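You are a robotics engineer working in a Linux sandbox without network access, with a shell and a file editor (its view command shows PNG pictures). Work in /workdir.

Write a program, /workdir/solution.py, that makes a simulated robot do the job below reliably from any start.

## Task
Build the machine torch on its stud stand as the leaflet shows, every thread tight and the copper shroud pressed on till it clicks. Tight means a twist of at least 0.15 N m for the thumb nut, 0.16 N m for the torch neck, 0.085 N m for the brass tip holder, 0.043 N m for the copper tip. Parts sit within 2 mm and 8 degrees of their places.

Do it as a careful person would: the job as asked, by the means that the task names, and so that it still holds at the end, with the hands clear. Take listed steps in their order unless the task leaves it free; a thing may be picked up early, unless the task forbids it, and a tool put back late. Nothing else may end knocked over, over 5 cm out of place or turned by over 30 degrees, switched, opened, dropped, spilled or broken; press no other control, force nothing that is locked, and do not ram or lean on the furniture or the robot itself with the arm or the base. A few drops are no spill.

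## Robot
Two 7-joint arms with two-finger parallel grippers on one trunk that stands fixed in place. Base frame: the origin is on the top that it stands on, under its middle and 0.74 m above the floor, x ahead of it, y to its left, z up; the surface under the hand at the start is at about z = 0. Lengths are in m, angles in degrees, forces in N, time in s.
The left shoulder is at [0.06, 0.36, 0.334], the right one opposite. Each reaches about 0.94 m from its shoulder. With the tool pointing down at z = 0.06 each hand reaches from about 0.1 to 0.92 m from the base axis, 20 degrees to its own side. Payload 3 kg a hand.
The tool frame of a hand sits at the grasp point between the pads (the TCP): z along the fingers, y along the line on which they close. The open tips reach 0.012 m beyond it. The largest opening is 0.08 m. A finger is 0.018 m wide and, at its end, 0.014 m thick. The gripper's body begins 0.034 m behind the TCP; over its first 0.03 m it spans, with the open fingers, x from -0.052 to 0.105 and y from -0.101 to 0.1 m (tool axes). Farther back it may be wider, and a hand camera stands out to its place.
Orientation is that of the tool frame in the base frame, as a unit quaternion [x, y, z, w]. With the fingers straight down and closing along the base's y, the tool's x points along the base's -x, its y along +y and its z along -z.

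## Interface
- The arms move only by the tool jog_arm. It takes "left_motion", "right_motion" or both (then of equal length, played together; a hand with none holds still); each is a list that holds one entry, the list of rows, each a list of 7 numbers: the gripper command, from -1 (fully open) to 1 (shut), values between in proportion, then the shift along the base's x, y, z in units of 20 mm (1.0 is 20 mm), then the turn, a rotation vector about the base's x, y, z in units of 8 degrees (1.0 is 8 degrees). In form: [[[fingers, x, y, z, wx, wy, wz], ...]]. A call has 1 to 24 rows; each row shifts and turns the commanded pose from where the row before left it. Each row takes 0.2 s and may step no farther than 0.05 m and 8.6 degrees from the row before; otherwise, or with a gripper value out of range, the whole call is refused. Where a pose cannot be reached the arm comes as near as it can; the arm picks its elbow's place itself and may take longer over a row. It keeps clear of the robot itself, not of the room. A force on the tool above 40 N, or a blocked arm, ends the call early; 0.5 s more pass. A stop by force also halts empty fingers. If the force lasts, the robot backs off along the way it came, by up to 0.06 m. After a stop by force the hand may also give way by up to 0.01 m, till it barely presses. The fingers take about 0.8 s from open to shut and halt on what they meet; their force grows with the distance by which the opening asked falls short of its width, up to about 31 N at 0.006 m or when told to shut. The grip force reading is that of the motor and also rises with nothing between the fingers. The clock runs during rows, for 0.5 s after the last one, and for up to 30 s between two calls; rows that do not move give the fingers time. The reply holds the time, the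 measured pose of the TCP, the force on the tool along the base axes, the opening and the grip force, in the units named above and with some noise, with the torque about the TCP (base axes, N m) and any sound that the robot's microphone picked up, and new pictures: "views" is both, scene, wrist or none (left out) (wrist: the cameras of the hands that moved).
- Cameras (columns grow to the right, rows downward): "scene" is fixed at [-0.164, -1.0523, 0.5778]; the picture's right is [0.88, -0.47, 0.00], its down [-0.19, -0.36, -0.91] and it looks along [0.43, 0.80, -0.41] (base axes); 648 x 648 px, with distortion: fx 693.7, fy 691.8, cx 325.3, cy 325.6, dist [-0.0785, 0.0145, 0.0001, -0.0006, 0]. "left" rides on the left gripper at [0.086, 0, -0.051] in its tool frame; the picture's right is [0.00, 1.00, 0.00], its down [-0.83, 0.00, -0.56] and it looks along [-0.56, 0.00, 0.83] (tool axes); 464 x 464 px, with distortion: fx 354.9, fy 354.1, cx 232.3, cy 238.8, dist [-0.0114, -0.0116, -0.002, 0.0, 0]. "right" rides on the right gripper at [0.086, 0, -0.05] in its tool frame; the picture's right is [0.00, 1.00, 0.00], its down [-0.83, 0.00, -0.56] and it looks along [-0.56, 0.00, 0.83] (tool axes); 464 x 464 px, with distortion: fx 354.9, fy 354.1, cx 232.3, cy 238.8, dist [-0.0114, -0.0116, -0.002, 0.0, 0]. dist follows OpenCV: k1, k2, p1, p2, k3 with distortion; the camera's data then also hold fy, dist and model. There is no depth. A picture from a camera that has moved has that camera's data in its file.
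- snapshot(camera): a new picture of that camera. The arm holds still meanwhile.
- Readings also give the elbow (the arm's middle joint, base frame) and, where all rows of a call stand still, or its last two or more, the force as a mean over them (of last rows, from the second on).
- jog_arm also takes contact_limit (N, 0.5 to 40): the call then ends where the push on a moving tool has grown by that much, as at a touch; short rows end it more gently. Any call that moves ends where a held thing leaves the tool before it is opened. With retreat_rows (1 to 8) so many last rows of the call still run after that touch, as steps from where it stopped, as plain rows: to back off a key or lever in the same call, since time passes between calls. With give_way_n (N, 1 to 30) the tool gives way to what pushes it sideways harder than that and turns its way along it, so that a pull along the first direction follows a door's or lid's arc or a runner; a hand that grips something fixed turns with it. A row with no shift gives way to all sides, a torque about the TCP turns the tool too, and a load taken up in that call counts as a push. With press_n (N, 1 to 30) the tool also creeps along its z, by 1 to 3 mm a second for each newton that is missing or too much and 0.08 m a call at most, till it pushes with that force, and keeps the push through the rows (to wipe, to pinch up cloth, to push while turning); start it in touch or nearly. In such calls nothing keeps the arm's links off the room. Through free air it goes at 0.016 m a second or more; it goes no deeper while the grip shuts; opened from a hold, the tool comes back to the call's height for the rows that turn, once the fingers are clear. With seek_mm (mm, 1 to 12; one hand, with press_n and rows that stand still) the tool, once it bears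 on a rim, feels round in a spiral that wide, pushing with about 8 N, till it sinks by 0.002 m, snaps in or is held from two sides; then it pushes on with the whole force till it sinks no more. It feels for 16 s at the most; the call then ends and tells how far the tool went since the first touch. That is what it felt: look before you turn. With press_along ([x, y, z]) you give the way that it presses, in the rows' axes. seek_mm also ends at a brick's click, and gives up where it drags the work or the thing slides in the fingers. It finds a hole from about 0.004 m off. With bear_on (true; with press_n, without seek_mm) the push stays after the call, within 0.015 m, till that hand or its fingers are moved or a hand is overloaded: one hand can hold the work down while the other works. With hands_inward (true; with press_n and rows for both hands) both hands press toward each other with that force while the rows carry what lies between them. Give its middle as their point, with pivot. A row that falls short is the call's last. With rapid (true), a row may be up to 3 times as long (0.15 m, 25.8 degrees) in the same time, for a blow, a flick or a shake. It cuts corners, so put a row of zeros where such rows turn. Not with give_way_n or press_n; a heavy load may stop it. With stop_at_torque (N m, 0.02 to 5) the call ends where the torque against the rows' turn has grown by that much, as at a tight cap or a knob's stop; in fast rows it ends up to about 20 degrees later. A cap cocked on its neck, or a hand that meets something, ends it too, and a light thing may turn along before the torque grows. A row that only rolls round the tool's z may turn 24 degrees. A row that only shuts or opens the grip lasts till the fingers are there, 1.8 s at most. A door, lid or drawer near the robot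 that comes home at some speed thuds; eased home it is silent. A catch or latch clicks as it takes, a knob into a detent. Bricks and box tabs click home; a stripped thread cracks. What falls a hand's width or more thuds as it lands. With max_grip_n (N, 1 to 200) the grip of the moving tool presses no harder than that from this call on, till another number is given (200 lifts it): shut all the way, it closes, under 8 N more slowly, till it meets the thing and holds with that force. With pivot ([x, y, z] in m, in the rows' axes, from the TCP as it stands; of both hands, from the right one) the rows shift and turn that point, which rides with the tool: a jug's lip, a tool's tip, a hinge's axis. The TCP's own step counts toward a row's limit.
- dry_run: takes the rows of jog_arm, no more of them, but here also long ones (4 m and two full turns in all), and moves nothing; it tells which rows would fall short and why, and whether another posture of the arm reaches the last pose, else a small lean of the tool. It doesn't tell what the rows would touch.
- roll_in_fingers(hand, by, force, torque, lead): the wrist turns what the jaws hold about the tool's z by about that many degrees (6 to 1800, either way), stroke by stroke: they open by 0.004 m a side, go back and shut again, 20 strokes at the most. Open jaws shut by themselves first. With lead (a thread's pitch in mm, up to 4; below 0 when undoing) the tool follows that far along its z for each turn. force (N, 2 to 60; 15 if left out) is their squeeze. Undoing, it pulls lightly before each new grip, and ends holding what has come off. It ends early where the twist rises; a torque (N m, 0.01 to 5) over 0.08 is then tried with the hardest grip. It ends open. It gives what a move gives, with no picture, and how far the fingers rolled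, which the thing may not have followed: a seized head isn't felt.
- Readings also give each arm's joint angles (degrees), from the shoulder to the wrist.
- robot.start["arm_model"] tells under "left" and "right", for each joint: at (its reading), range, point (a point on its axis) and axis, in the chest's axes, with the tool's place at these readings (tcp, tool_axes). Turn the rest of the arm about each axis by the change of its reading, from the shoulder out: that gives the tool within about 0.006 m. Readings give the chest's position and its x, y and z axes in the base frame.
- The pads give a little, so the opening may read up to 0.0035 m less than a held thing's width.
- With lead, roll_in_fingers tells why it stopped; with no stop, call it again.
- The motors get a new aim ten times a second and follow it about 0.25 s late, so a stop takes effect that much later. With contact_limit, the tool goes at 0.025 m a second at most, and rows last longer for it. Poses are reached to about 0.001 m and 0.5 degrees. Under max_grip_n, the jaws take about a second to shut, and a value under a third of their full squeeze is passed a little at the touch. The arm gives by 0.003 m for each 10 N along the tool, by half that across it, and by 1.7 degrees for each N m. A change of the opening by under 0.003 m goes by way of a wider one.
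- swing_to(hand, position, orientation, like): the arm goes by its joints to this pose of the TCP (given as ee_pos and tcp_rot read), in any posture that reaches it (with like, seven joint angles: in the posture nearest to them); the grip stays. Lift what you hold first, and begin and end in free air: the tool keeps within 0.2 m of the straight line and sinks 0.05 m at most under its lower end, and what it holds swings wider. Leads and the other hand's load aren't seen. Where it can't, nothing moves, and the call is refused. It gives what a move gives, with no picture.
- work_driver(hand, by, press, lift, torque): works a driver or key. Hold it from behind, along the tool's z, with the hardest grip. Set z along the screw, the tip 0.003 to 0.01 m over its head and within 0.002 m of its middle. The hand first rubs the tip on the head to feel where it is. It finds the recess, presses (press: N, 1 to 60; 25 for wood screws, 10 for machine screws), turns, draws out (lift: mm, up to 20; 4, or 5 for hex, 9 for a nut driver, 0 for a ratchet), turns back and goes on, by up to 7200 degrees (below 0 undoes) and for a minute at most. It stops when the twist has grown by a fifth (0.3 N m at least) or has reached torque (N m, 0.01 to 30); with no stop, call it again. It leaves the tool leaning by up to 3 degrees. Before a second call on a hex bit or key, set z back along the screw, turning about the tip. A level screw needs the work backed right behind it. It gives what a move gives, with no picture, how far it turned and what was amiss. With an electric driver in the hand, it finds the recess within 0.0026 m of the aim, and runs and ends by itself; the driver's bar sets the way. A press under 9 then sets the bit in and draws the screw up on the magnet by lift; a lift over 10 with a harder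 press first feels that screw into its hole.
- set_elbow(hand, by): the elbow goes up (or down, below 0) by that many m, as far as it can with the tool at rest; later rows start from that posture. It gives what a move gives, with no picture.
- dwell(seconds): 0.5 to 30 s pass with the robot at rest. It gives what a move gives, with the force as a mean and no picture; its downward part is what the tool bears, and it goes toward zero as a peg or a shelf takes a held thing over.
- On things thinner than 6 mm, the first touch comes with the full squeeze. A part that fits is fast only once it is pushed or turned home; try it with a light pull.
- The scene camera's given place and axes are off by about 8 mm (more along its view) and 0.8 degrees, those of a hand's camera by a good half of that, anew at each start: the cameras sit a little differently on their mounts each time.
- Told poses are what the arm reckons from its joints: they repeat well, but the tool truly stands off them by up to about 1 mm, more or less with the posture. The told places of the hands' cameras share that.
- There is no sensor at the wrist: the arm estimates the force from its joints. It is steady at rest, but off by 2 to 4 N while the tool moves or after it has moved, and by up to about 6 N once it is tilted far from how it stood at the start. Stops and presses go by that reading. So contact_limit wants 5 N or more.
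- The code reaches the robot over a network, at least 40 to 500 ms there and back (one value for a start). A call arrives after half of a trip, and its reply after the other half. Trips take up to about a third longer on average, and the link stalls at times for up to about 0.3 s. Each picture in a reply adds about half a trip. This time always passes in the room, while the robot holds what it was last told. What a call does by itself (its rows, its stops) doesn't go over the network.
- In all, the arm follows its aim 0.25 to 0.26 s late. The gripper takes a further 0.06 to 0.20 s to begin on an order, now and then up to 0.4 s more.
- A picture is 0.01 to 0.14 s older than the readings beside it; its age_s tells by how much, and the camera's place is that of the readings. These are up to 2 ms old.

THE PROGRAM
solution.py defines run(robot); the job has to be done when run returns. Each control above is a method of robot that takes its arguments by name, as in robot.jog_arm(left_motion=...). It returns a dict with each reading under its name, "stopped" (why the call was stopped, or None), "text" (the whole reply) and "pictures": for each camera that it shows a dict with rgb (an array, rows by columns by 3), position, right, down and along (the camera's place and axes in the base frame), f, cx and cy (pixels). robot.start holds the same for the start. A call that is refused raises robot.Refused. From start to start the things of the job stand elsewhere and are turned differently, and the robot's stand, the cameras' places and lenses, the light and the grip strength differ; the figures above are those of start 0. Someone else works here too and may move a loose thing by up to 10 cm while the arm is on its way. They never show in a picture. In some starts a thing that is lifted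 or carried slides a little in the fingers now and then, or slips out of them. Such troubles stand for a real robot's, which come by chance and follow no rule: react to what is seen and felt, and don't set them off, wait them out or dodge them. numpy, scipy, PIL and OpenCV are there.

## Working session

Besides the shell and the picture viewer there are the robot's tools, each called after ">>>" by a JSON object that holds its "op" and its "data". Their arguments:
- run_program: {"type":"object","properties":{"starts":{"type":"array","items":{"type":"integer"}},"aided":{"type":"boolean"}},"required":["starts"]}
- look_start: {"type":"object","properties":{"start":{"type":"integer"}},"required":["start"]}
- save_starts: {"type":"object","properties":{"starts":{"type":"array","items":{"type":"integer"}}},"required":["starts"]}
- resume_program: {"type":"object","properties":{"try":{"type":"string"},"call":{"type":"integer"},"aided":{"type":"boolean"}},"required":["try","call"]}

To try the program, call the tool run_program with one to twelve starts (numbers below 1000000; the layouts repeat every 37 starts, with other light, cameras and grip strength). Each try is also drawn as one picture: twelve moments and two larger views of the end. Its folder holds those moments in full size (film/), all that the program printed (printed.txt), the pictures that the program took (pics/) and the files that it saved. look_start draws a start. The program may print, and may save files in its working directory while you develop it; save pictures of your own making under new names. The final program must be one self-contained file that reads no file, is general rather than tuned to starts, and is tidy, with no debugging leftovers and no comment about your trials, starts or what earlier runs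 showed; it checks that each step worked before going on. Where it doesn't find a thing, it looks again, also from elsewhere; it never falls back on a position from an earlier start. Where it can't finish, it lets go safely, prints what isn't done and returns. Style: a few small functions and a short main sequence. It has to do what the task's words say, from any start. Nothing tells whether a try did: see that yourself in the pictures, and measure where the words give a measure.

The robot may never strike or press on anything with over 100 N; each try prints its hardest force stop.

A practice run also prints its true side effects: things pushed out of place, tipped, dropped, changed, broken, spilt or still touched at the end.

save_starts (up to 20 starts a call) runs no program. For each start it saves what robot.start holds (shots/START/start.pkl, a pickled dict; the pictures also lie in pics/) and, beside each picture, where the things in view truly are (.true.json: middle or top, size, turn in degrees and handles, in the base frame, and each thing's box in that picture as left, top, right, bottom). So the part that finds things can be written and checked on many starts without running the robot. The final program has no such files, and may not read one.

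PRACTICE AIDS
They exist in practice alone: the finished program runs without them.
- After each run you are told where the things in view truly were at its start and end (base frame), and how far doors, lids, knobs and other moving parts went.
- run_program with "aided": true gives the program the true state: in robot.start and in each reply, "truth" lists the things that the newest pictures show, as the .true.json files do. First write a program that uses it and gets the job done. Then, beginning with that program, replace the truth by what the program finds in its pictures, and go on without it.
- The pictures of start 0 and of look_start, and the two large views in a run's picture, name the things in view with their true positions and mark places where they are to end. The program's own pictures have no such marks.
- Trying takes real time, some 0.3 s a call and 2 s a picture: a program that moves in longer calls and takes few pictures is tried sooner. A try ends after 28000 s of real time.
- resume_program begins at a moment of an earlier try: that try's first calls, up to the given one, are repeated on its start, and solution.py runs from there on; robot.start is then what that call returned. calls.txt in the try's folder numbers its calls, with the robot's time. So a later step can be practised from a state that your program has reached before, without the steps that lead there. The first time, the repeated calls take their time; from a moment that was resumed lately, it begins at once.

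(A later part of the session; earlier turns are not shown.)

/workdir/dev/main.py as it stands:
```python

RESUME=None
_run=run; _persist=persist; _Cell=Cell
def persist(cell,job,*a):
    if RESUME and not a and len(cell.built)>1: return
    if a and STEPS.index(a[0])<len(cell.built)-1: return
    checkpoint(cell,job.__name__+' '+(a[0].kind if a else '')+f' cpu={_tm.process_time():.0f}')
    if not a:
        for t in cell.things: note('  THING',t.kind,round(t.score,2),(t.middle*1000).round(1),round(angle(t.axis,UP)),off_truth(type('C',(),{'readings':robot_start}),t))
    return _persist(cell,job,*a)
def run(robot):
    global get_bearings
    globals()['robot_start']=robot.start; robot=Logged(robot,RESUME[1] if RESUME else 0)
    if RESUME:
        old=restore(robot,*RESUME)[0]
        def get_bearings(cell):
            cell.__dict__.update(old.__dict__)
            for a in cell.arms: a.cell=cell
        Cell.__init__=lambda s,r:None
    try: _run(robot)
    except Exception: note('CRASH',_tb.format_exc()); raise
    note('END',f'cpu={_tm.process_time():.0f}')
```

```bash
cd /workdir; ls; ls src dev; wc -l src/*; cat mk.sh; cat /tmp/bg_fake.txt | tail -60; tail -50 /tmp/bg_tf.txt
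```

```text
dev
known
known_new
known_old
mk.sh
pics
runs
shots
solution.py
src
src_old1
src_old2
start0
dev:
at.py
cols.py
cons.py
cover.py
crops.py
data.py
dbg.py
dbg2.py
dims.py
dims2.py
e1.py
e2.py
e3.py
e4.py
e5.py
e6.py
e7.py
e8.py
e9.py
ed.py
fake.py
fk.sh
harness.py
inhand.py
lg.sh
lib0.py
load.py
main.py
mont.py
off.py
parts.py
replay.py
sh.py
tf.sh
tfind.py
tm.py
truth.py
viz.py
why.py
x.py

src:
a_geom.py
b_shapes.py
c_vision.py
d_arm.py
e_eyes.py
f_plan.py
g_work.py
h_build.py
    93 src/a_geom.py
   250 src/b_shapes.py
   385 src/c_vision.py
   398 src/d_arm.py
   210 src/e_eyes.py
   236 src/f_plan.py
   227 src/g_work.py
   277 src/h_build.py
  2076 total
#!/bin/bash
# no argument: /tmp/sol.py for offline use; with dev/main.py: solution.py for tries
cd /workdir; cat src/*.py dev/harness.py > /tmp/sol.py; python3 -m py_compile /tmp/sol.py
[ -n "$1" ] && cat /tmp/sol.py "$@" > solution.py; true
18 ok 49s calls 625 swings 284 spring:6.8/p-20/t20 spring:1.5/p180/t0 spring:5.8/p-170/t10 spring:2.3/p180/t0 GUARD 3 _rd GUARD 3 wind_back GUARD -53 _rd GUARD -53 wind_back ring:2.0/p180/t0 the hand finds no way to set the copper tip down
19 ok 36s calls 616 swings 274 spring:12.1/p-100/t10 HO ring:2.5/p180/t0 diffuser:3.6/p-90/t0
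20 ok 62s calls 663 swings 306 ASIDE-diffuser spring:7.1/p-30/t30 GUARD -29 _rd GUARD -29 wind_back nut:5.5/p70/t20 ring:5.3/p170/t10 holder:2.9/p-10/t10 the hand finds no way to set the copper shroud down
21 FAILED insulator ring too many mishaps 57s calls 443 swings 212 spring:6.9/p-150/t30 spring:5.2/p170/t13 spring:4.2/p-10/t17 nut:8.2/p80/t10 GUARD 7 _rd GUARD 7 wind_back ring:4.6/p180/t0 the hand finds no way to the insulator ring GUARD -27 back_off the right arm finds no way to its resting place GUARD -25 back_off GUARD -25 back_off GUARD -25 back_off GUARD -25 back_off GUARD -25 back_off GUARD -25 back_off
22 FAILED insulator ring too many mishaps 30s calls 376 swings 153 spring:5.3/p180/t0 spring:1.8/p180/t5 spring:5.6/p10/t10 GUARD 8 _rd GUARD 8 wind_back ring:2.9/p180/t0 the hand finds no way to set the insulator ring down the right hand finds no place to lay the insulator ring down
23 ok 70s calls 687 swings 308 plate:8.1/p10/t10 housing:2.9/p-20/t19 spring:2.8/p-170/t10 spring:13.3/p160/t20 HO the hand finds no way to set the die spring down spring:3.2/p-170/t10 SHORT left [ 81.  12. -21. 161. 122.  -5. 118.] slide lower SHORT left [ 81.  12. -21. 161. 122.  -5. 118.] set_fingers let_go SHORT left [ 58.   7.   2. 163. 119. -10. 121.] slide back_off spring:2.6/p170/t12 plate:3.8/p-10/t17 GUARD -53 _rd GUARD -53 wind_back nut:10.2/p-100/t10 HO GUARD -42 _rd GUARD -42 wind_back neck:2.7/p-10/t10 GUARD -47 _rd GUARD -47 wind_back ring:3.1/p180/t0 GUARD -32 _rd GUARD -32 wind_back ASIDE-shroud diffuser:3.8/p160/t20 GUARD -20 _rd GUARD -20 wind_back
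24 ok 41s calls 569 swings 239 spring:5.6/p-170/t10 spring:3.2/p180/t0 nut:2.7/p10/t10 GUARD 6 _rd GUARD 6 wind_back ring:3.3/p180/t0 shroud:1.1/p-10/t10
25 FAILED thumb nut too many mishaps 406s calls 283 swings 145 spring:8.9/p160/t25 spring:3.1/p180/t5 the hands have no room for the thumb nut
26 ok 64s calls 567 swings 240 SHORT right [-11.  -2.  59. 172.  13.   9.  65.] slide aim SHORT right [-14.  -1.  60. 172.   6.   8.  70.] slide aim SHORT right [-18.  -1.  64. 172.   7.   8.  69.] slide back_off spring:4.0/p170/t10 neck:8.6/p90/t15 ring:2.1/p180/t0 shroud:5.4/p90/t15
27 FAILED die spring too many mishaps 91s calls 239 swings 139 ASIDE-diffuser diffuser:0.6/p180/t0 spring:7.4/p-30/t30 the hands have no room for the die spring GUARD 3 back_off GUARD 3 back_off GUARD 3 back_off GUARD 3 back_off GUARD 3 back_off GUARD 3 back_off GUARD 3 back_off
29 FAILED insulator ring too many mishaps 83s calls 481 swings 223 ASIDE-nut nut:1.1/p-90/t0 ASIDE-spring spring:1.8/p180/t0 nut:2.9/p10/t10 nut:4.6/p80/t10 GUARD 7 _rd GUARD 7 wind_back the right arm finds no way to its resting place GUARD -34 back_off GUARD -34 back_off GUARD -34 back_off GUARD -34 back_off GUARD -34 back_off GUARD -34 back_off GUARD -34 back_off
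30 ok 88s calls 690 swings 305 ASIDE-holder holder:1.2/p-10/t10 the left hand finds no place to lay the brass tip holder down ASIDE-plate plate:2.4/p20/t24 spring:1.8/p180/t0 nut:6.3/p-20/t17 GUARD 7 _rd GUARD 7 wind_back ring:2.1/p180/t0 holder:4.5/p-20/t20 the hand finds no way to set the gas diffuser down the right hand finds no place to lay the gas diffuser down the hand finds no way to set the copper tip down the right hand finds no place to lay the copper tip down
31 ok 60s calls 611 swings 255 ASIDE-diffuser diffuser:1.2/p-170/t10 spring:1.5/p180/t0 spring:3.0/p170/t11 GUARD 7 _rd GUARD 7 wind_back nut:8.1/p180/t0 HO neck:6.2/p80/t18 ring:3.2/p180/t0
32 ok 62s calls 579 swings 248 neck:3.9/p-10/t10 ring:3.1/p180/t0
33 ok 52s calls 656 swings 292 housing:2.0/p-10/t10 spring:2.2/p180/t0 spring:6.2/p-20/t20 spring:9.0/p-100/t10 HO nut:8.2/p170/t10 HO nut:11.9/p120/t30 HO GUARD 7 _rd GUARD 7 wind_back ring:2.5/p180/t0 tip:2.5/p-10/t10 shroud:4.2/p60/t4
34 ok 64s calls 705 swings 325 ASIDE-holder spring:3.7/p170/t10 spring:2.8/p180/t4 GUARD 7 _rd GUARD 7 wind_back ASIDE-neck neck:1.2/p70/t9 neck:4.0/p90/t0 ring:3.0/p180/t0 shroud:6.3/p100/t18
35 ok 68s calls 653 swings 286 ASIDE-spring spring:1.7/p10/t10 nut:10.7/p180/t0 HO neck:6.5/p-70/t20 ring:2.0/p180/t0 diffuser:3.9/p-80/t10 tip:7.1/p80/t10 shroud:2.7/p-10/t10
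36 ok 70s calls 592 swings 248 spring:4.4/p170/t10 spring:4.0/p170/t10 nut:2.8/p-10/t10 GUARD 6 _rd GUARD 6 wind_back ring:7.9/p70/t10 ASIDE-shroud diffuser:4.1/p70/t20
0 34s board 77 board 75 stand 84 plate 69 plate 56 housi 78 shrou 64 neck 56 ring 82 sprin 64 63 60 56 tip 80 holde 59 nut 57 53 diffu 79
1 32s board 72 board 92 stand 102 plate 72 plate 73 housi 80 shrou 82 neck 52 ring 86 sprin 76 73 72 65 tip 71 holde 76 nut 62 56 diffu 61
10 26s board 75 board 83 stand 86 plate 71 plate 68 housi 81 shrou 68 neck 53 ring 67 sprin 74 74 68 67 tip 66 holde 65 nut 54 47 diffu 71
11 24s board 71 board 77 stand 100 plate 73 plate 65 housi 78 shrou 74 neck 71 ring 82 sprin 74 74 74 68 tip 72 holde 75 nut 64 50 diffu 72
2 27s board 55 board 76 stand 75 plate 68 plate 53 housi 59 shrou 65 neck 54 ring 65 sprin 70 66 59 58 tip 61 holde 59 nut 60 44 diffu 69
3 33s board 66 board 73 stand 87 plate 80 plate 74 housi 76 shrou 75 neck 66 ring 78 sprin 73 71 67 62 tip 57 holde 76 nut 79 43 !!d=1 t0/43 diffu 66
4 25s board 48 board 88 stand 86 plate 68 plate 54 housi 76 shrou 72 neck 66 ring 73 sprin 69 67 66 61 tip 78 holde 72 nut 47 44 diffu 69
5 28s board 42 board 82 stand 78 plate 53 plate 56 housi 60 shrou 70 neck 50 ring 62 sprin 62 59 52 49 tip 75 holde 68 nut 46 38 diffu 46
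6 30s board 43 board 82 stand 68 plate 55 plate 54 housi 72 shrou 48 neck 76 ring 64 sprin 62 57 49 47 tip 65 holde 71 nut 48 39 diffu 86
7 24s board 53 board 68 stand 96 plate 67 plate 74 housi 76 shrou 74 neck 69 ring 81 sprin 75 73 69 68 tip 73 holde 72 nut 52 50 diffu 65
8 26s board 76 board 75 stand 78 plate 65 plate 47 housi 58 shrou 75 neck 58 ring 78 sprin 66 63 60 58 tip 71 holde 82 nut 67 52 diffu 53
9 24s board 76 board 72 stand 84 plate 62 plate 67 housi 75 shrou 69 neck 65 ring 83 sprin 76 75 74 71 tip 66 holde 61 nut 51 47 diffu 68
12 23s board 82 board 98 stand 93 plate 86 plate 65 housi 71 shrou 72 neck 55 ring 73 sprin 77 72 65 59 tip 66 holde 78 nut 78 53 diffu 66
13 26s board 62 board 78 stand 77 plate 60 plate 57 housi 70 shrou 62 neck 67 ring 65 sprin 67 64 59 54 tip 67 holde 66 nut 78 49 diffu 74
14 25s board 59 board 97 stand 95 plate 74 plate 75 housi 84 shrou 68 neck 58 ring 66 sprin 73 73 66 64 tip 73 holde 70 nut 73 54 diffu 60
16 27s board 73 board 68 stand 89 plate 72 plate 62 housi 61 shrou 79 neck 69 ring 68 sprin 72 70 68 60 tip 70 holde 69 nut 56 52 diffu 68
17 25s board 74 board 80 stand 95 plate 75 plate 69 housi 69 shrou 77 neck 76 ring 79 sprin 71 69 69 66 tip 72 holde 75 nut 54 44 diffu 82
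19 23s board 57 board 94 stand 93 plate 70 plate 66 housi 69 shrou 73 neck 70 ring 77 sprin 71 69 68 62 tip 75 holde 81 nut 77 38 !!d=5 t39/0 diffu 57
20 21s board 79 board 84 stand 95 plate 77 plate 64 housi 84 shrou 76 neck 47 ring 81 sprin 73 70 70 65 tip 77 holde 41 !!d=7 t33/0 nut 59 49 diffu 60
21 20s board 56 board 76 stand 101 plate 69 plate 60 housi 80 shrou 80 neck 68 ring 76 sprin 65 64 64 35 !!d=2 t22/0 tip 78 holde 79 nut 66 52 diffu 77
23 27s board 24 !!d=0 t0/0 board 95 stand 101 plate 74 plate 26 !!d=1117 t0/7 housi 84 shrou 78 neck 71 ring 77 sprin 74 70 67 67 tip 81 holde 76 nut 69 60 diffu 77
26 22s board 50 board 55 stand 85 plate 60 plate 74 housi 60 shrou 76 neck 69 ring 86 sprin 70 66 66 57 tip 78 holde 83 nut 69 56 diffu 79
27 29s board 53 board 81 stand 81 plate 72 plate 49 housi 76 shrou 77 neck 75 ring 74 sprin 73 68 68 65 tip 61 holde 70 nut 77 54 diffu 64
29 23s board 31 board 98 stand 103 plate 73 plate 72 housi 79 shrou 80 neck 78 ring 85 sprin 67 67 65 57 tip 78 holde 76 nut 67 51 diffu 68
15 22s board 50 board 65 stand 89 plate 70 plate 65 housi 76 shrou 68 neck 58 ring !!MISSING1 sprin 69 68 67 59 tip 67 holde 80 nut 66 63 diffu 71
18 21s board 36 board 72 stand 71 plate 63 plate 57 housi 83 shrou 70 neck 69 ring 74 sprin 86 72 71 65 tip 56 holde 69 nut 50 50 diffu 67
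22 25s board 62 board 100 stand 99 plate 75 plate 61 housi 74 shrou 73 neck 62 ring 79 sprin 70 68 68 66 tip 79 holde 77 nut 52 51 diffu 91
24 33s board 61 board 89 stand 100 plate 71 plate 66 housi 77 shrou 88 neck 80 ring 85 sprin 73 73 69 66 tip 82 holde 80 nut 61 56 diffu 83
25 48s board 80 board 97 stand 85 plate 81 plate 71 housi 75 shrou 79 neck 81 ring 81 sprin 67 66 63 61 tip 69 holde 81 nut 57 40 diffu 89
30 46s board 84 board 65 stand 80 plate 71 plate 51 housi 67 shrou 52 neck 67 ring 69 sprin 74 73 62 60 tip 69 holde 66 nut 54 52 diffu 60
31 43s board 65 board 88 stand 99 plate 78 plate 63 housi 66 shrou 77 neck 63 ring 69 sprin 71 69 64 56 tip 59 holde 79 nut 50 50 diffu 71
32 37s board 25 !!d=10 t0/0 board 88 stand 101 plate 80 plate 69 housi 33 shrou 76 neck 63 ring 80 sprin 72 65 24 !!d=1 t0/0 37 !!d=4 t59/0 tip 83 holde 77 nut 75 55 diffu 73
33 23s board 57 board 92 stand 90 plate 71 plate 76 housi 81 shrou 69 neck 70 ring 77 sprin 77 73 71 65 tip 70 holde 74 nut 54 52 diffu 75
34 24s board 50 board 88 stand 84 plate 72 plate 61 housi 68 shrou 55 neck 26 !!d=5 t90/71 ring 72 sprin 68 66 62 56 tip 59 holde 52 nut 47 45 !!d=323 t68/33 diffu 58
35 29s board 68 board 83 stand 96 plate 77 plate 52 housi 54 shrou 79 neck 52 ring 73 sprin 74 72 68 56 tip 68 holde 80 nut 74 51 diffu 63
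36 23s board 69 board 97 stand 93 plate 68 plate 67 housi 64 shrou 66 neck 78 ring 63 sprin 69 63 61 57 tip 82 holde 70 nut 56 49 diffu 62
```

```bash
cd /workdir; cat src/a_geom.py src/b_shapes.py
```

```text
"""Builds the machine torch on its stud stand, by the leaflet's twelve steps."""
import math
from dataclasses import dataclass, replace
from functools import cached_property, lru_cache

import cv2
import numpy as np
from scipy.optimize import least_squares
from scipy.spatial.transform import Rotation

X, Y, UP = np.eye(3)
MM = 0.001


class Failed(Exception):
    """The job cannot go on."""


class Mishap(Exception):
    """Something went wrong that another try may put right."""


# ------------------------------------------------------------------ geometry

def unit(v):
    v = np.asarray(v, float)
    return v / np.maximum(np.linalg.norm(v, axis=-1, keepdims=True), 1e-12)


def turn(axis, degrees):
    """Rotation matrices, for one angle or many."""
    return Rotation.from_rotvec(unit(axis) * np.asarray(degrees, float)[..., None], degrees=True).as_matrix()


def turn_of(R):
    """The rotation vector of R, in degrees."""
    return Rotation.from_matrix(R).as_rotvec(degrees=True)


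def angle(a, b):
    return math.degrees(math.acos(np.clip(unit(a) @ unit(b), -1, 1)))


def shortest_turn(a, b):
    axis = np.cross(a, b)
    if np.linalg.norm(axis) < 1e-9:
        axis = np.cross(a, [0.3, 0.5, 0.8])
    return turn(axis, angle(a, b))


def heading(degrees):
    return np.array([math.cos(math.radians(degrees)), math.sin(math.radians(degrees)), 0.0])


def pose(p=(0, 0, 0), R=np.eye(3)):
    """Poses as 4 by 4 matrices, one or many."""
    T = np.zeros(np.broadcast_shapes(np.shape(p)[:-1], np.shape(R)[:-2]) + (4, 4))
    T[..., :3, :3], T[..., :3, 3], T[..., 3, 3] = R, p, 1
    return T


def frame(p, z, x):
    """The pose at p with the given z axis and its x axis as near to x as can be."""
    z = unit(z)
    y = unit(np.cross(z, x))
    return pose(p, np.column_stack([np.cross(y, z), y, z]))


def inv(T):
    return np.linalg.inv(T)


def apply(T, points):
    return np.asarray(points) @ np.swapaxes(T[..., :3, :3], -1, -2) + (T[:3, 3] if T.ndim == 2 else T[:, None, :3, 3])


def shifted(T, by):
    return pose(T[..., :3, 3] + by, T[..., :3, :3])


def nudged(T, step):
    """T shifted by step[:3] and turned about its own origin by step[3:] (radians)."""
    return pose(T[:3, 3] + step[:3], cv2.Rodrigues(np.asarray(step[3:], float))[0] @ T[:3, :3])


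def apart(A, B):
    """Distance and angle between two poses."""
    return np.linalg.norm(A[:3, 3] - B[:3, 3]), np.linalg.norm(turn_of(A[:3, :3] @ B[:3, :3].T))


def grid(*axes):
    """All combinations of the values, one to a row."""
    return np.stack(np.meshgrid(*axes, indexing="ij"), -1).reshape(-1, len(axes))

# ------------------------------------------------------------------ shapes

COLOURS = {   # least and greatest hue (degrees), saturation and lightness, with the table top as white
    "blue": ((-135, 0.15, 0.4), (-105, 9, 9)), "red": ((10, 0.28, 0.4), (38, 9, 9)),
    "copper": ((36, 0.12, 0.4), (60, 0.6, 9)), "brass": ((62, 0.1, 0.4), (92, 0.48, 9)),
    "yellow": ((62, 0.3, 0.4), (88, 9, 9)), "steel": ((-140, 0.017, 0.62), (-80, 0.2, 9)),
    "white": ((-180, 0, 0.72), (180, 0.12, 9)), "black": ((-180, 0, 0), (180, 0.13, 0.68))}
BIT = {colour: 1 << i for i, colour in enumerate(COLOURS)}
GREYS = BIT["steel"] | BIT["white"] | BIT["black"]
KIN = {"blue": BIT["blue"], "red": BIT["red"] | BIT["copper"] | GREYS, "copper": BIT["copper"] | BIT["red"] | GREYS,
       "brass": BIT["brass"] | BIT["yellow"] | GREYS, "yellow": BIT["brass"] | BIT["yellow"] | GREYS}
OUTLOOKS = np.array([[math.cos(2.39996 * i) * math.sqrt(1 - z * z), math.sin(2.39996 * i) * math.sqrt(1 - z * z), z]
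                     for i, z in enumerate(np.linspace(-1, 1, 150))])   # directions spread over the sphere


@dataclass(frozen=True)
class Solid:
    """A prism or cone along z. Its outline is a rounded rectangle (a circle where a = b = 0) or a hexagon."""
    colour: str
    z0: float
    z1: float
    r0: float
    r1: float
    a: float = 0.0
    b: float = 0.0
    x: float = 0.0
    y: float = 0.0
    hexagon: bool = False

    def distance(self, P):
        u, v = np.abs(P[..., 0] - self.x), np.abs(P[..., 1] - self.y)
        if self.hexagon:
            across = np.maximum(v, 0.5 * v + 0.866 * u)
        else:
            across = np.hypot(np.maximum(u - self.a, 0), np.maximum(v - self.b, 0))
        t = np.clip((P[..., 2] - self.z0) / (self.z1 - self.z0), 0, 1)
        side = across - self.r0 - t * (self.r1 - self.r0)
        end = np.maximum(self.z0 - P[..., 2], P[..., 2] - self.z1)
        return np.hypot(np.maximum(side, 0), np.maximum(end, 0)) + np.minimum(np.maximum(side, end), 0)

    def outermost(self, normals, z):
        """The points of the side, at heights z, that lie farthest along the level normals."""
        r = self.r0 + (z - self.z0) / (self.z1 - self.z0) * (self.r1 - self.r0)
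        if self.hexagon:
            corner = np.round(np.arctan2(normals[:, 1], normals[:, 0]) / (np.pi / 3)) * np.pi / 3
            normals = np.column_stack([np.cos(corner), np.sin(corner)]) / 0.866
        xy = normals * np.reshape(r, (-1, 1)) + np.sign(normals) * [self.a, self.b] + [self.x, self.y]
        return np.column_stack([xy, np.broadcast_to(z, len(xy))])

    def outline(self, z, step):
        """Evenly spaced points round the side at height z, and the tangents there."""
        turns = (np.arange(181) + 0.5) * np.pi / 90
        corners = self.outermost(np.column_stack([np.cos(turns), np.sin(turns)]), z)
        along = np.r_[0, np.cumsum(np.linalg.norm(np.diff(corners, axis=0), axis=1) + 1e-12)]
        count = max(10, round(along[-1] / step))
        s = (np.arange(count) + 0.5) / count * along[-1]
        here, ahead = (np.column_stack([np.interp(s + d, along, c) for c in corners.T]) for d in (0, 1e-5))
        return here, unit(ahead - here)

    @cached_property
    def corners(self):
        return np.vstack([self.outline(z, (self.a + self.b + self.r0) / 5)[0] for z in (self.z0, self.z1)])

    def flanks(self, eye, step):
        """Points and tangents of the two lines along which the side turns away from the eye."""
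        z = self.z0 + (self.z1 - self.z0) * np.linspace(0, 1, 2 * max(1, round((self.z1 - self.z0) / step)) + 1)[1::2]
        turns = (np.arange(180) + 0.5) * np.pi / 90
        normals = np.column_stack([np.cos(turns), np.sin(turns)])
        slope = (self.r0 - self.r1) / (self.z1 - self.z0)
        to_eye = eye - self.outermost(normals, self.z0)
        facing = (to_eye[:, :2] * normals).sum(1) + slope * to_eye[:, 2] > 0
        rims = normals[facing != np.roll(facing, 1)]
        ends = [self.outermost(rims, height) for height in (self.z0, self.z1)]
        return self.outermost(np.repeat(rims, len(z), 0), np.tile(z, len(rims))), np.repeat(unit(ends[1] - ends[0]), len(z), 0)


def rod(colour, z0, z1, d0, d1=None, x=0, y=0, hexagon=False):
    return Solid(colour, *(v * MM for v in (z0, z1, d0 / 2, (d1 or d0) / 2, 0, 0, x, y)), hexagon)


def slab(colour, z0, z1, length, width, r, x=0, y=0):
    return Solid(colour, *(v * MM for v in (z0, z1, r, r, length / 2 - r, width / 2 - r, x, y)))


def hole(z, d, x=0, y=0):
    """The mouth of a hole in a level face."""
    return rod("black", z, z + 1, d, x=x, y=y)


class Shape:
    """Solids and hole mouths, with sample points on their edges and faces."""

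    def __init__(self, solids, holes=()):
        self.solids, self.holes = solids, holes
        self.height = max(s.z1 for s in solids) + min(s.z0 for s in solids)
        self.radius = max(math.hypot(abs(s.x) + s.a, abs(s.y) + s.b) + max(s.r0, s.r1) for s in solids)
        self.width = 2 * max(min(s.a, s.b) + s.r0 for s in solids)
        self.round = all(s.a == s.x == s.y == 0 and not s.hexagon for s in solids)
        self.middle, self.size = self.height / 2 * UP, math.hypot(self.radius, self.height / 2)
        self.corners = np.vstack([s.corners for s in solids])
        self.step = max(2 * MM, self.radius / 20, self.height / 28)
        levels = [(s, z, r) for s in solids for z, r in ((s.z0, s.r0), (s.z1, s.r1))]
        keys = [(s.x, s.y, s.a, s.colour, z, r) for s, z, r in levels]
        lines = [s.outline(z, self.step) for (s, z, _), key in zip(levels, keys) if keys.count(key) == 1]
        lines += [h.outline(h.z0, min(self.step, 1.6 * MM)) for h in holes]
        self.edges, self.tangents = (np.vstack(part) for part in zip(*lines))
        faces = [(self.face_points(s), s.colour) for s in solids]
        self.skin = np.vstack([points for points, _ in faces])
        self.colours = np.array([BIT[colour] for points, colour in faces for _ in points], np.uint8)
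        self.normals = unit(np.column_stack([self.distance(self.skin + e) - self.distance(self.skin - e) for e in 1e-4 * np.eye(3)]))
        self.hues = int(np.bitwise_or.reduce(self.colours)) & ~GREYS

    def face_points(self, s):
        step = 1.6 * self.step
        heights = np.linspace(s.z0, s.z1, 2 * max(1, round((s.z1 - s.z0) / step)) + 1)[1::2]
        points = [s.outline(z, step)[0] for z in heights]
        for z, r in ((s.z0, s.r0), (s.z1, s.r1)):
            for inset in np.arange(1.3 * MM, min(r + s.b, r + s.a), step):
                inner = max(r - inset, 0.5 * MM)
                less = inset - (r - inner)
                points.append(replace(s, r0=inner, r1=inner, a=max(s.a - less, 0), b=max(s.b - less, 0)).outline(z, step)[0])
        points = np.vstack(points)
        covers = [other for other in self.solids if other is not s] + [replace(h, z0=h.z0 - MM) for h in self.holes]
        return points[np.all([c.distance(points) > 0.5 * MM for c in covers] + [np.ones(len(points))], axis=0)]

    def distance(self, P):
        return np.min([s.distance(P) for s in self.solids], axis=0)

    def hides(self, points, eye):
        """Which of its own points the shape hides from the eye."""
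        depths = np.array([0.8, 2, 4, 6.5, 10, 14, 19, 25, 32, 40, 52])[:, None, None] * MM
        return (self.distance(points + depths * unit(eye - points)) < -0.12 * MM).any(0)

    def seen_from(self, eye):
        """The edge points with their tangents, and the face points with their colours, that the eye sees."""
        lines = [(self.edges, self.tangents)] + [s.flanks(eye, self.step) for s in self.solids]
        edges, tangents = (np.vstack(part) for part in zip(*lines))
        facing = np.flatnonzero((unit(eye - self.skin) * self.normals).sum(1) > 0.45)
        shown = ~self.hides(np.vstack([edges, self.skin[facing]]), eye)
        a, b = shown[:len(edges)], facing[shown[len(edges):]]
        return edges[a], tangents[a], self.skin[b], self.colours[b]

    def halo(self, eye):
        """Points just outside the outline that the eye sees."""
        outward = turn(eye - self.middle, np.arange(16) * 22.5) @ unit(np.cross(eye - self.middle, [0.3, 0.5, 0.8]))
        return self.edges[(outward @ self.edges.T).argmax(1)] + 3 * MM * outward

    @lru_cache(maxsize=None)
    def outlook(self, index):
        """A few points seen from that direction, about the middle (edges, their ends, faces, halo), and colours."""
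        eye = self.middle + 0.4 * OUTLOOKS[index]
        edges, tangents, skin, colours = self.seen_from(eye)
        a, b = (np.linspace(0, len(points) - 1, count).astype(int) for points, count in ((edges, 48), (skin, 32)))
        points = np.vstack([edges[a], edges[a] + MM * tangents[a], skin[b], self.halo(eye)]) - self.middle
        return points.astype(np.float32), colours[b]


@dataclass(eq=False)
class Thing:
    kind: str
    T: np.ndarray
    score: float = 0.0

    @property
    def shape(self):
        return SHAPES[self.kind]

    @property
    def axis(self):
        return self.T[:3, 2]

    @property
    def middle(self):
        return self.at(self.shape.height / 2)

    def at(self, z, x=0.0, y=0.0):
        return apply(self.T, [x, y, z])

    @property
    def box(self):
        """Its least and greatest x, y and z."""
        corners = apply(self.T, self.shape.corners)
        return corners.min(0), corners.max(0)

    def distance(self, P, within=0.05):
        """How far the points are from it, up to the given bound."""
        result, (low, high) = np.full(P.shape[:-1], within), self.box
        near = np.all([np.abs(P[..., i] - (low[i] + high[i]) / 2) < (high[i] - low[i]) / 2 + within for i in range(3)], axis=0)
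        if near.any():
            result[near] = np.minimum(within, self.shape.distance(apply(inv(self.T), P[near])))
        return result


STUDS = (-48.15, 48.15)
POCKETS = [(x, y) for x in (-19, 19) for y in (-11.55, 11.55)]


def plate(colour, z0, z1):
    return slab(colour, z0, z1, 122.3, 50.2, 20.4)


def stud_holes(z):
    return [hole(z, 6.4, x) for x in STUDS]


def tube(colour, height, outside, bore):
    return Shape([rod(colour, 0, height, outside)], [hole(0, bore), hole(height, bore)])


def board(length, width, pegs, ribs=()):
    return Shape([slab("blue", 0, 11.8, length, width, 7)] + [rod("white", 11.8, 22, d, x=x, y=y) for x, y, d in pegs]
                 + [slab("white", 11.8, top, 8, 41, 0.5, x, y) for x, y, top in ribs])


SHAPES = {   # lengths in mm
    "plate board": board(261, 234, [(x, y, 6) for x in (-100.7, -50.7) for y in (-42.9, 27)],
                         [(x, y, top) for x in (24, 84) for y, top in ((77.5, 25), (-2.7, 19), (-82.8, 19))]),
    "neck board": board(201, 219, [(-69, 74.5, 14), (-9, 74.5, 17), (61, 44.7, 20.5), (-69, -0.5, 7), (-9, -0.5, 7),
                                   (-69, -75.5, 5), (-9, -75.5, 5.5), (61, -55.2, 11.5)]),
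    "stand": Shape([slab("blue", 0, 8, 169.2, 79.2, 9), plate("steel", 8, 21.7)]
                   + [rod("steel", 21.7, 84.7, 5.9, x=x) for x in STUDS]
                   + [rod("steel", 8, 11, 11, x=x, y=y) for x in (-74.3, 74.3) for y in (-29.2, 29.2)]),
    "insulating plate": Shape([plate("copper", 0, 7.8)], stud_holes(0) + stud_holes(7.8)),
    "neck plate": Shape([plate("black", 12, 21.6), rod("black", 21.6, 25.5, 25), rod("brass", 25.5, 37.5, 11.6)]
                        + [rod("black", 0, 12, 14, x=x) for x in STUDS], stud_holes(0) + stud_holes(21.6)),
    "spring housing": Shape([plate("steel", 0, 16)],
                            stud_holes(0) + stud_holes(16) + [hole(16, 12.6, x, y) for x, y in POCKETS]),
    "copper shroud": Shape([rod("copper", 0, 37.9, 27.1), rod("copper", 37.9, 58.1, 27.1, 19.7)],
                           [hole(0, 23), hole(58.1, 14.9)]),
    "torch neck": Shape([rod("brass", 0, 16.5, 28.6), rod("black", 16.5, 61.4, 17.4), rod("steel", 61.4, 67.6, 27.1),
                         rod("brass", 67.6, 83.9, 7.7)], [hole(0, 12.5)]),
    "insulator ring": tube("red", 8.1, 19.7, 8.4),
    "die spring": Shape([rod("yellow", 1.5, 22.5, 11)]),   # only the wire's two ends stand out beyond this
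    "copper tip": Shape([rod("copper", 0, 6.7, 5.6), rod("copper", 6.7, 22.1, 9.9), rod("copper", 22.1, 28.9, 9.9, 5.6)]),
    "brass tip holder": Shape([rod("brass", 0, 24, 12.9, hexagon=True)], [hole(0, 8.2), hole(24, 6)]),
    "thumb nut": Shape([rod("white", 0, 4.8, 13.7), rod("white", 4.8, 14.1, 21.9)], [hole(0, 6.3), hole(14.1, 6.3)]),
    "gas diffuser": tube("white", 19.5, 20.7, 15.2),
    "robot's foot": Shape([slab("white", 0, 22, 196, 196, 8, x=-56), rod("white", 0, 100, 140)]),
    "leaflet": Shape([slab("white", 0, 150, 300, 540, 2)]),
    "clutter": Shape([slab("white", 0, 110, 700, 1600, 2)]),
    "leaflet's strip": Shape([slab("white", 0, 290, 300, 1200, 2)]),
}
FIXTURES = ("plate board", "neck board", "stand")
PLATES = ("insulating plate", "neck plate", "spring housing")
LONG_PARTS = ("copper shroud", "torch neck")
SMALL_PARTS = ("insulator ring", "die spring", "copper tip", "brass tip holder", "thumb nut", "gas diffuser")
PARTS = PLATES + LONG_PARTS + SMALL_PARTS
TWO_ENDED = ("insulator ring", "die spring", "gas diffuser")   # these go in either way up
COUNTS = {"die spring": 4, "thumb nut": 2}
```

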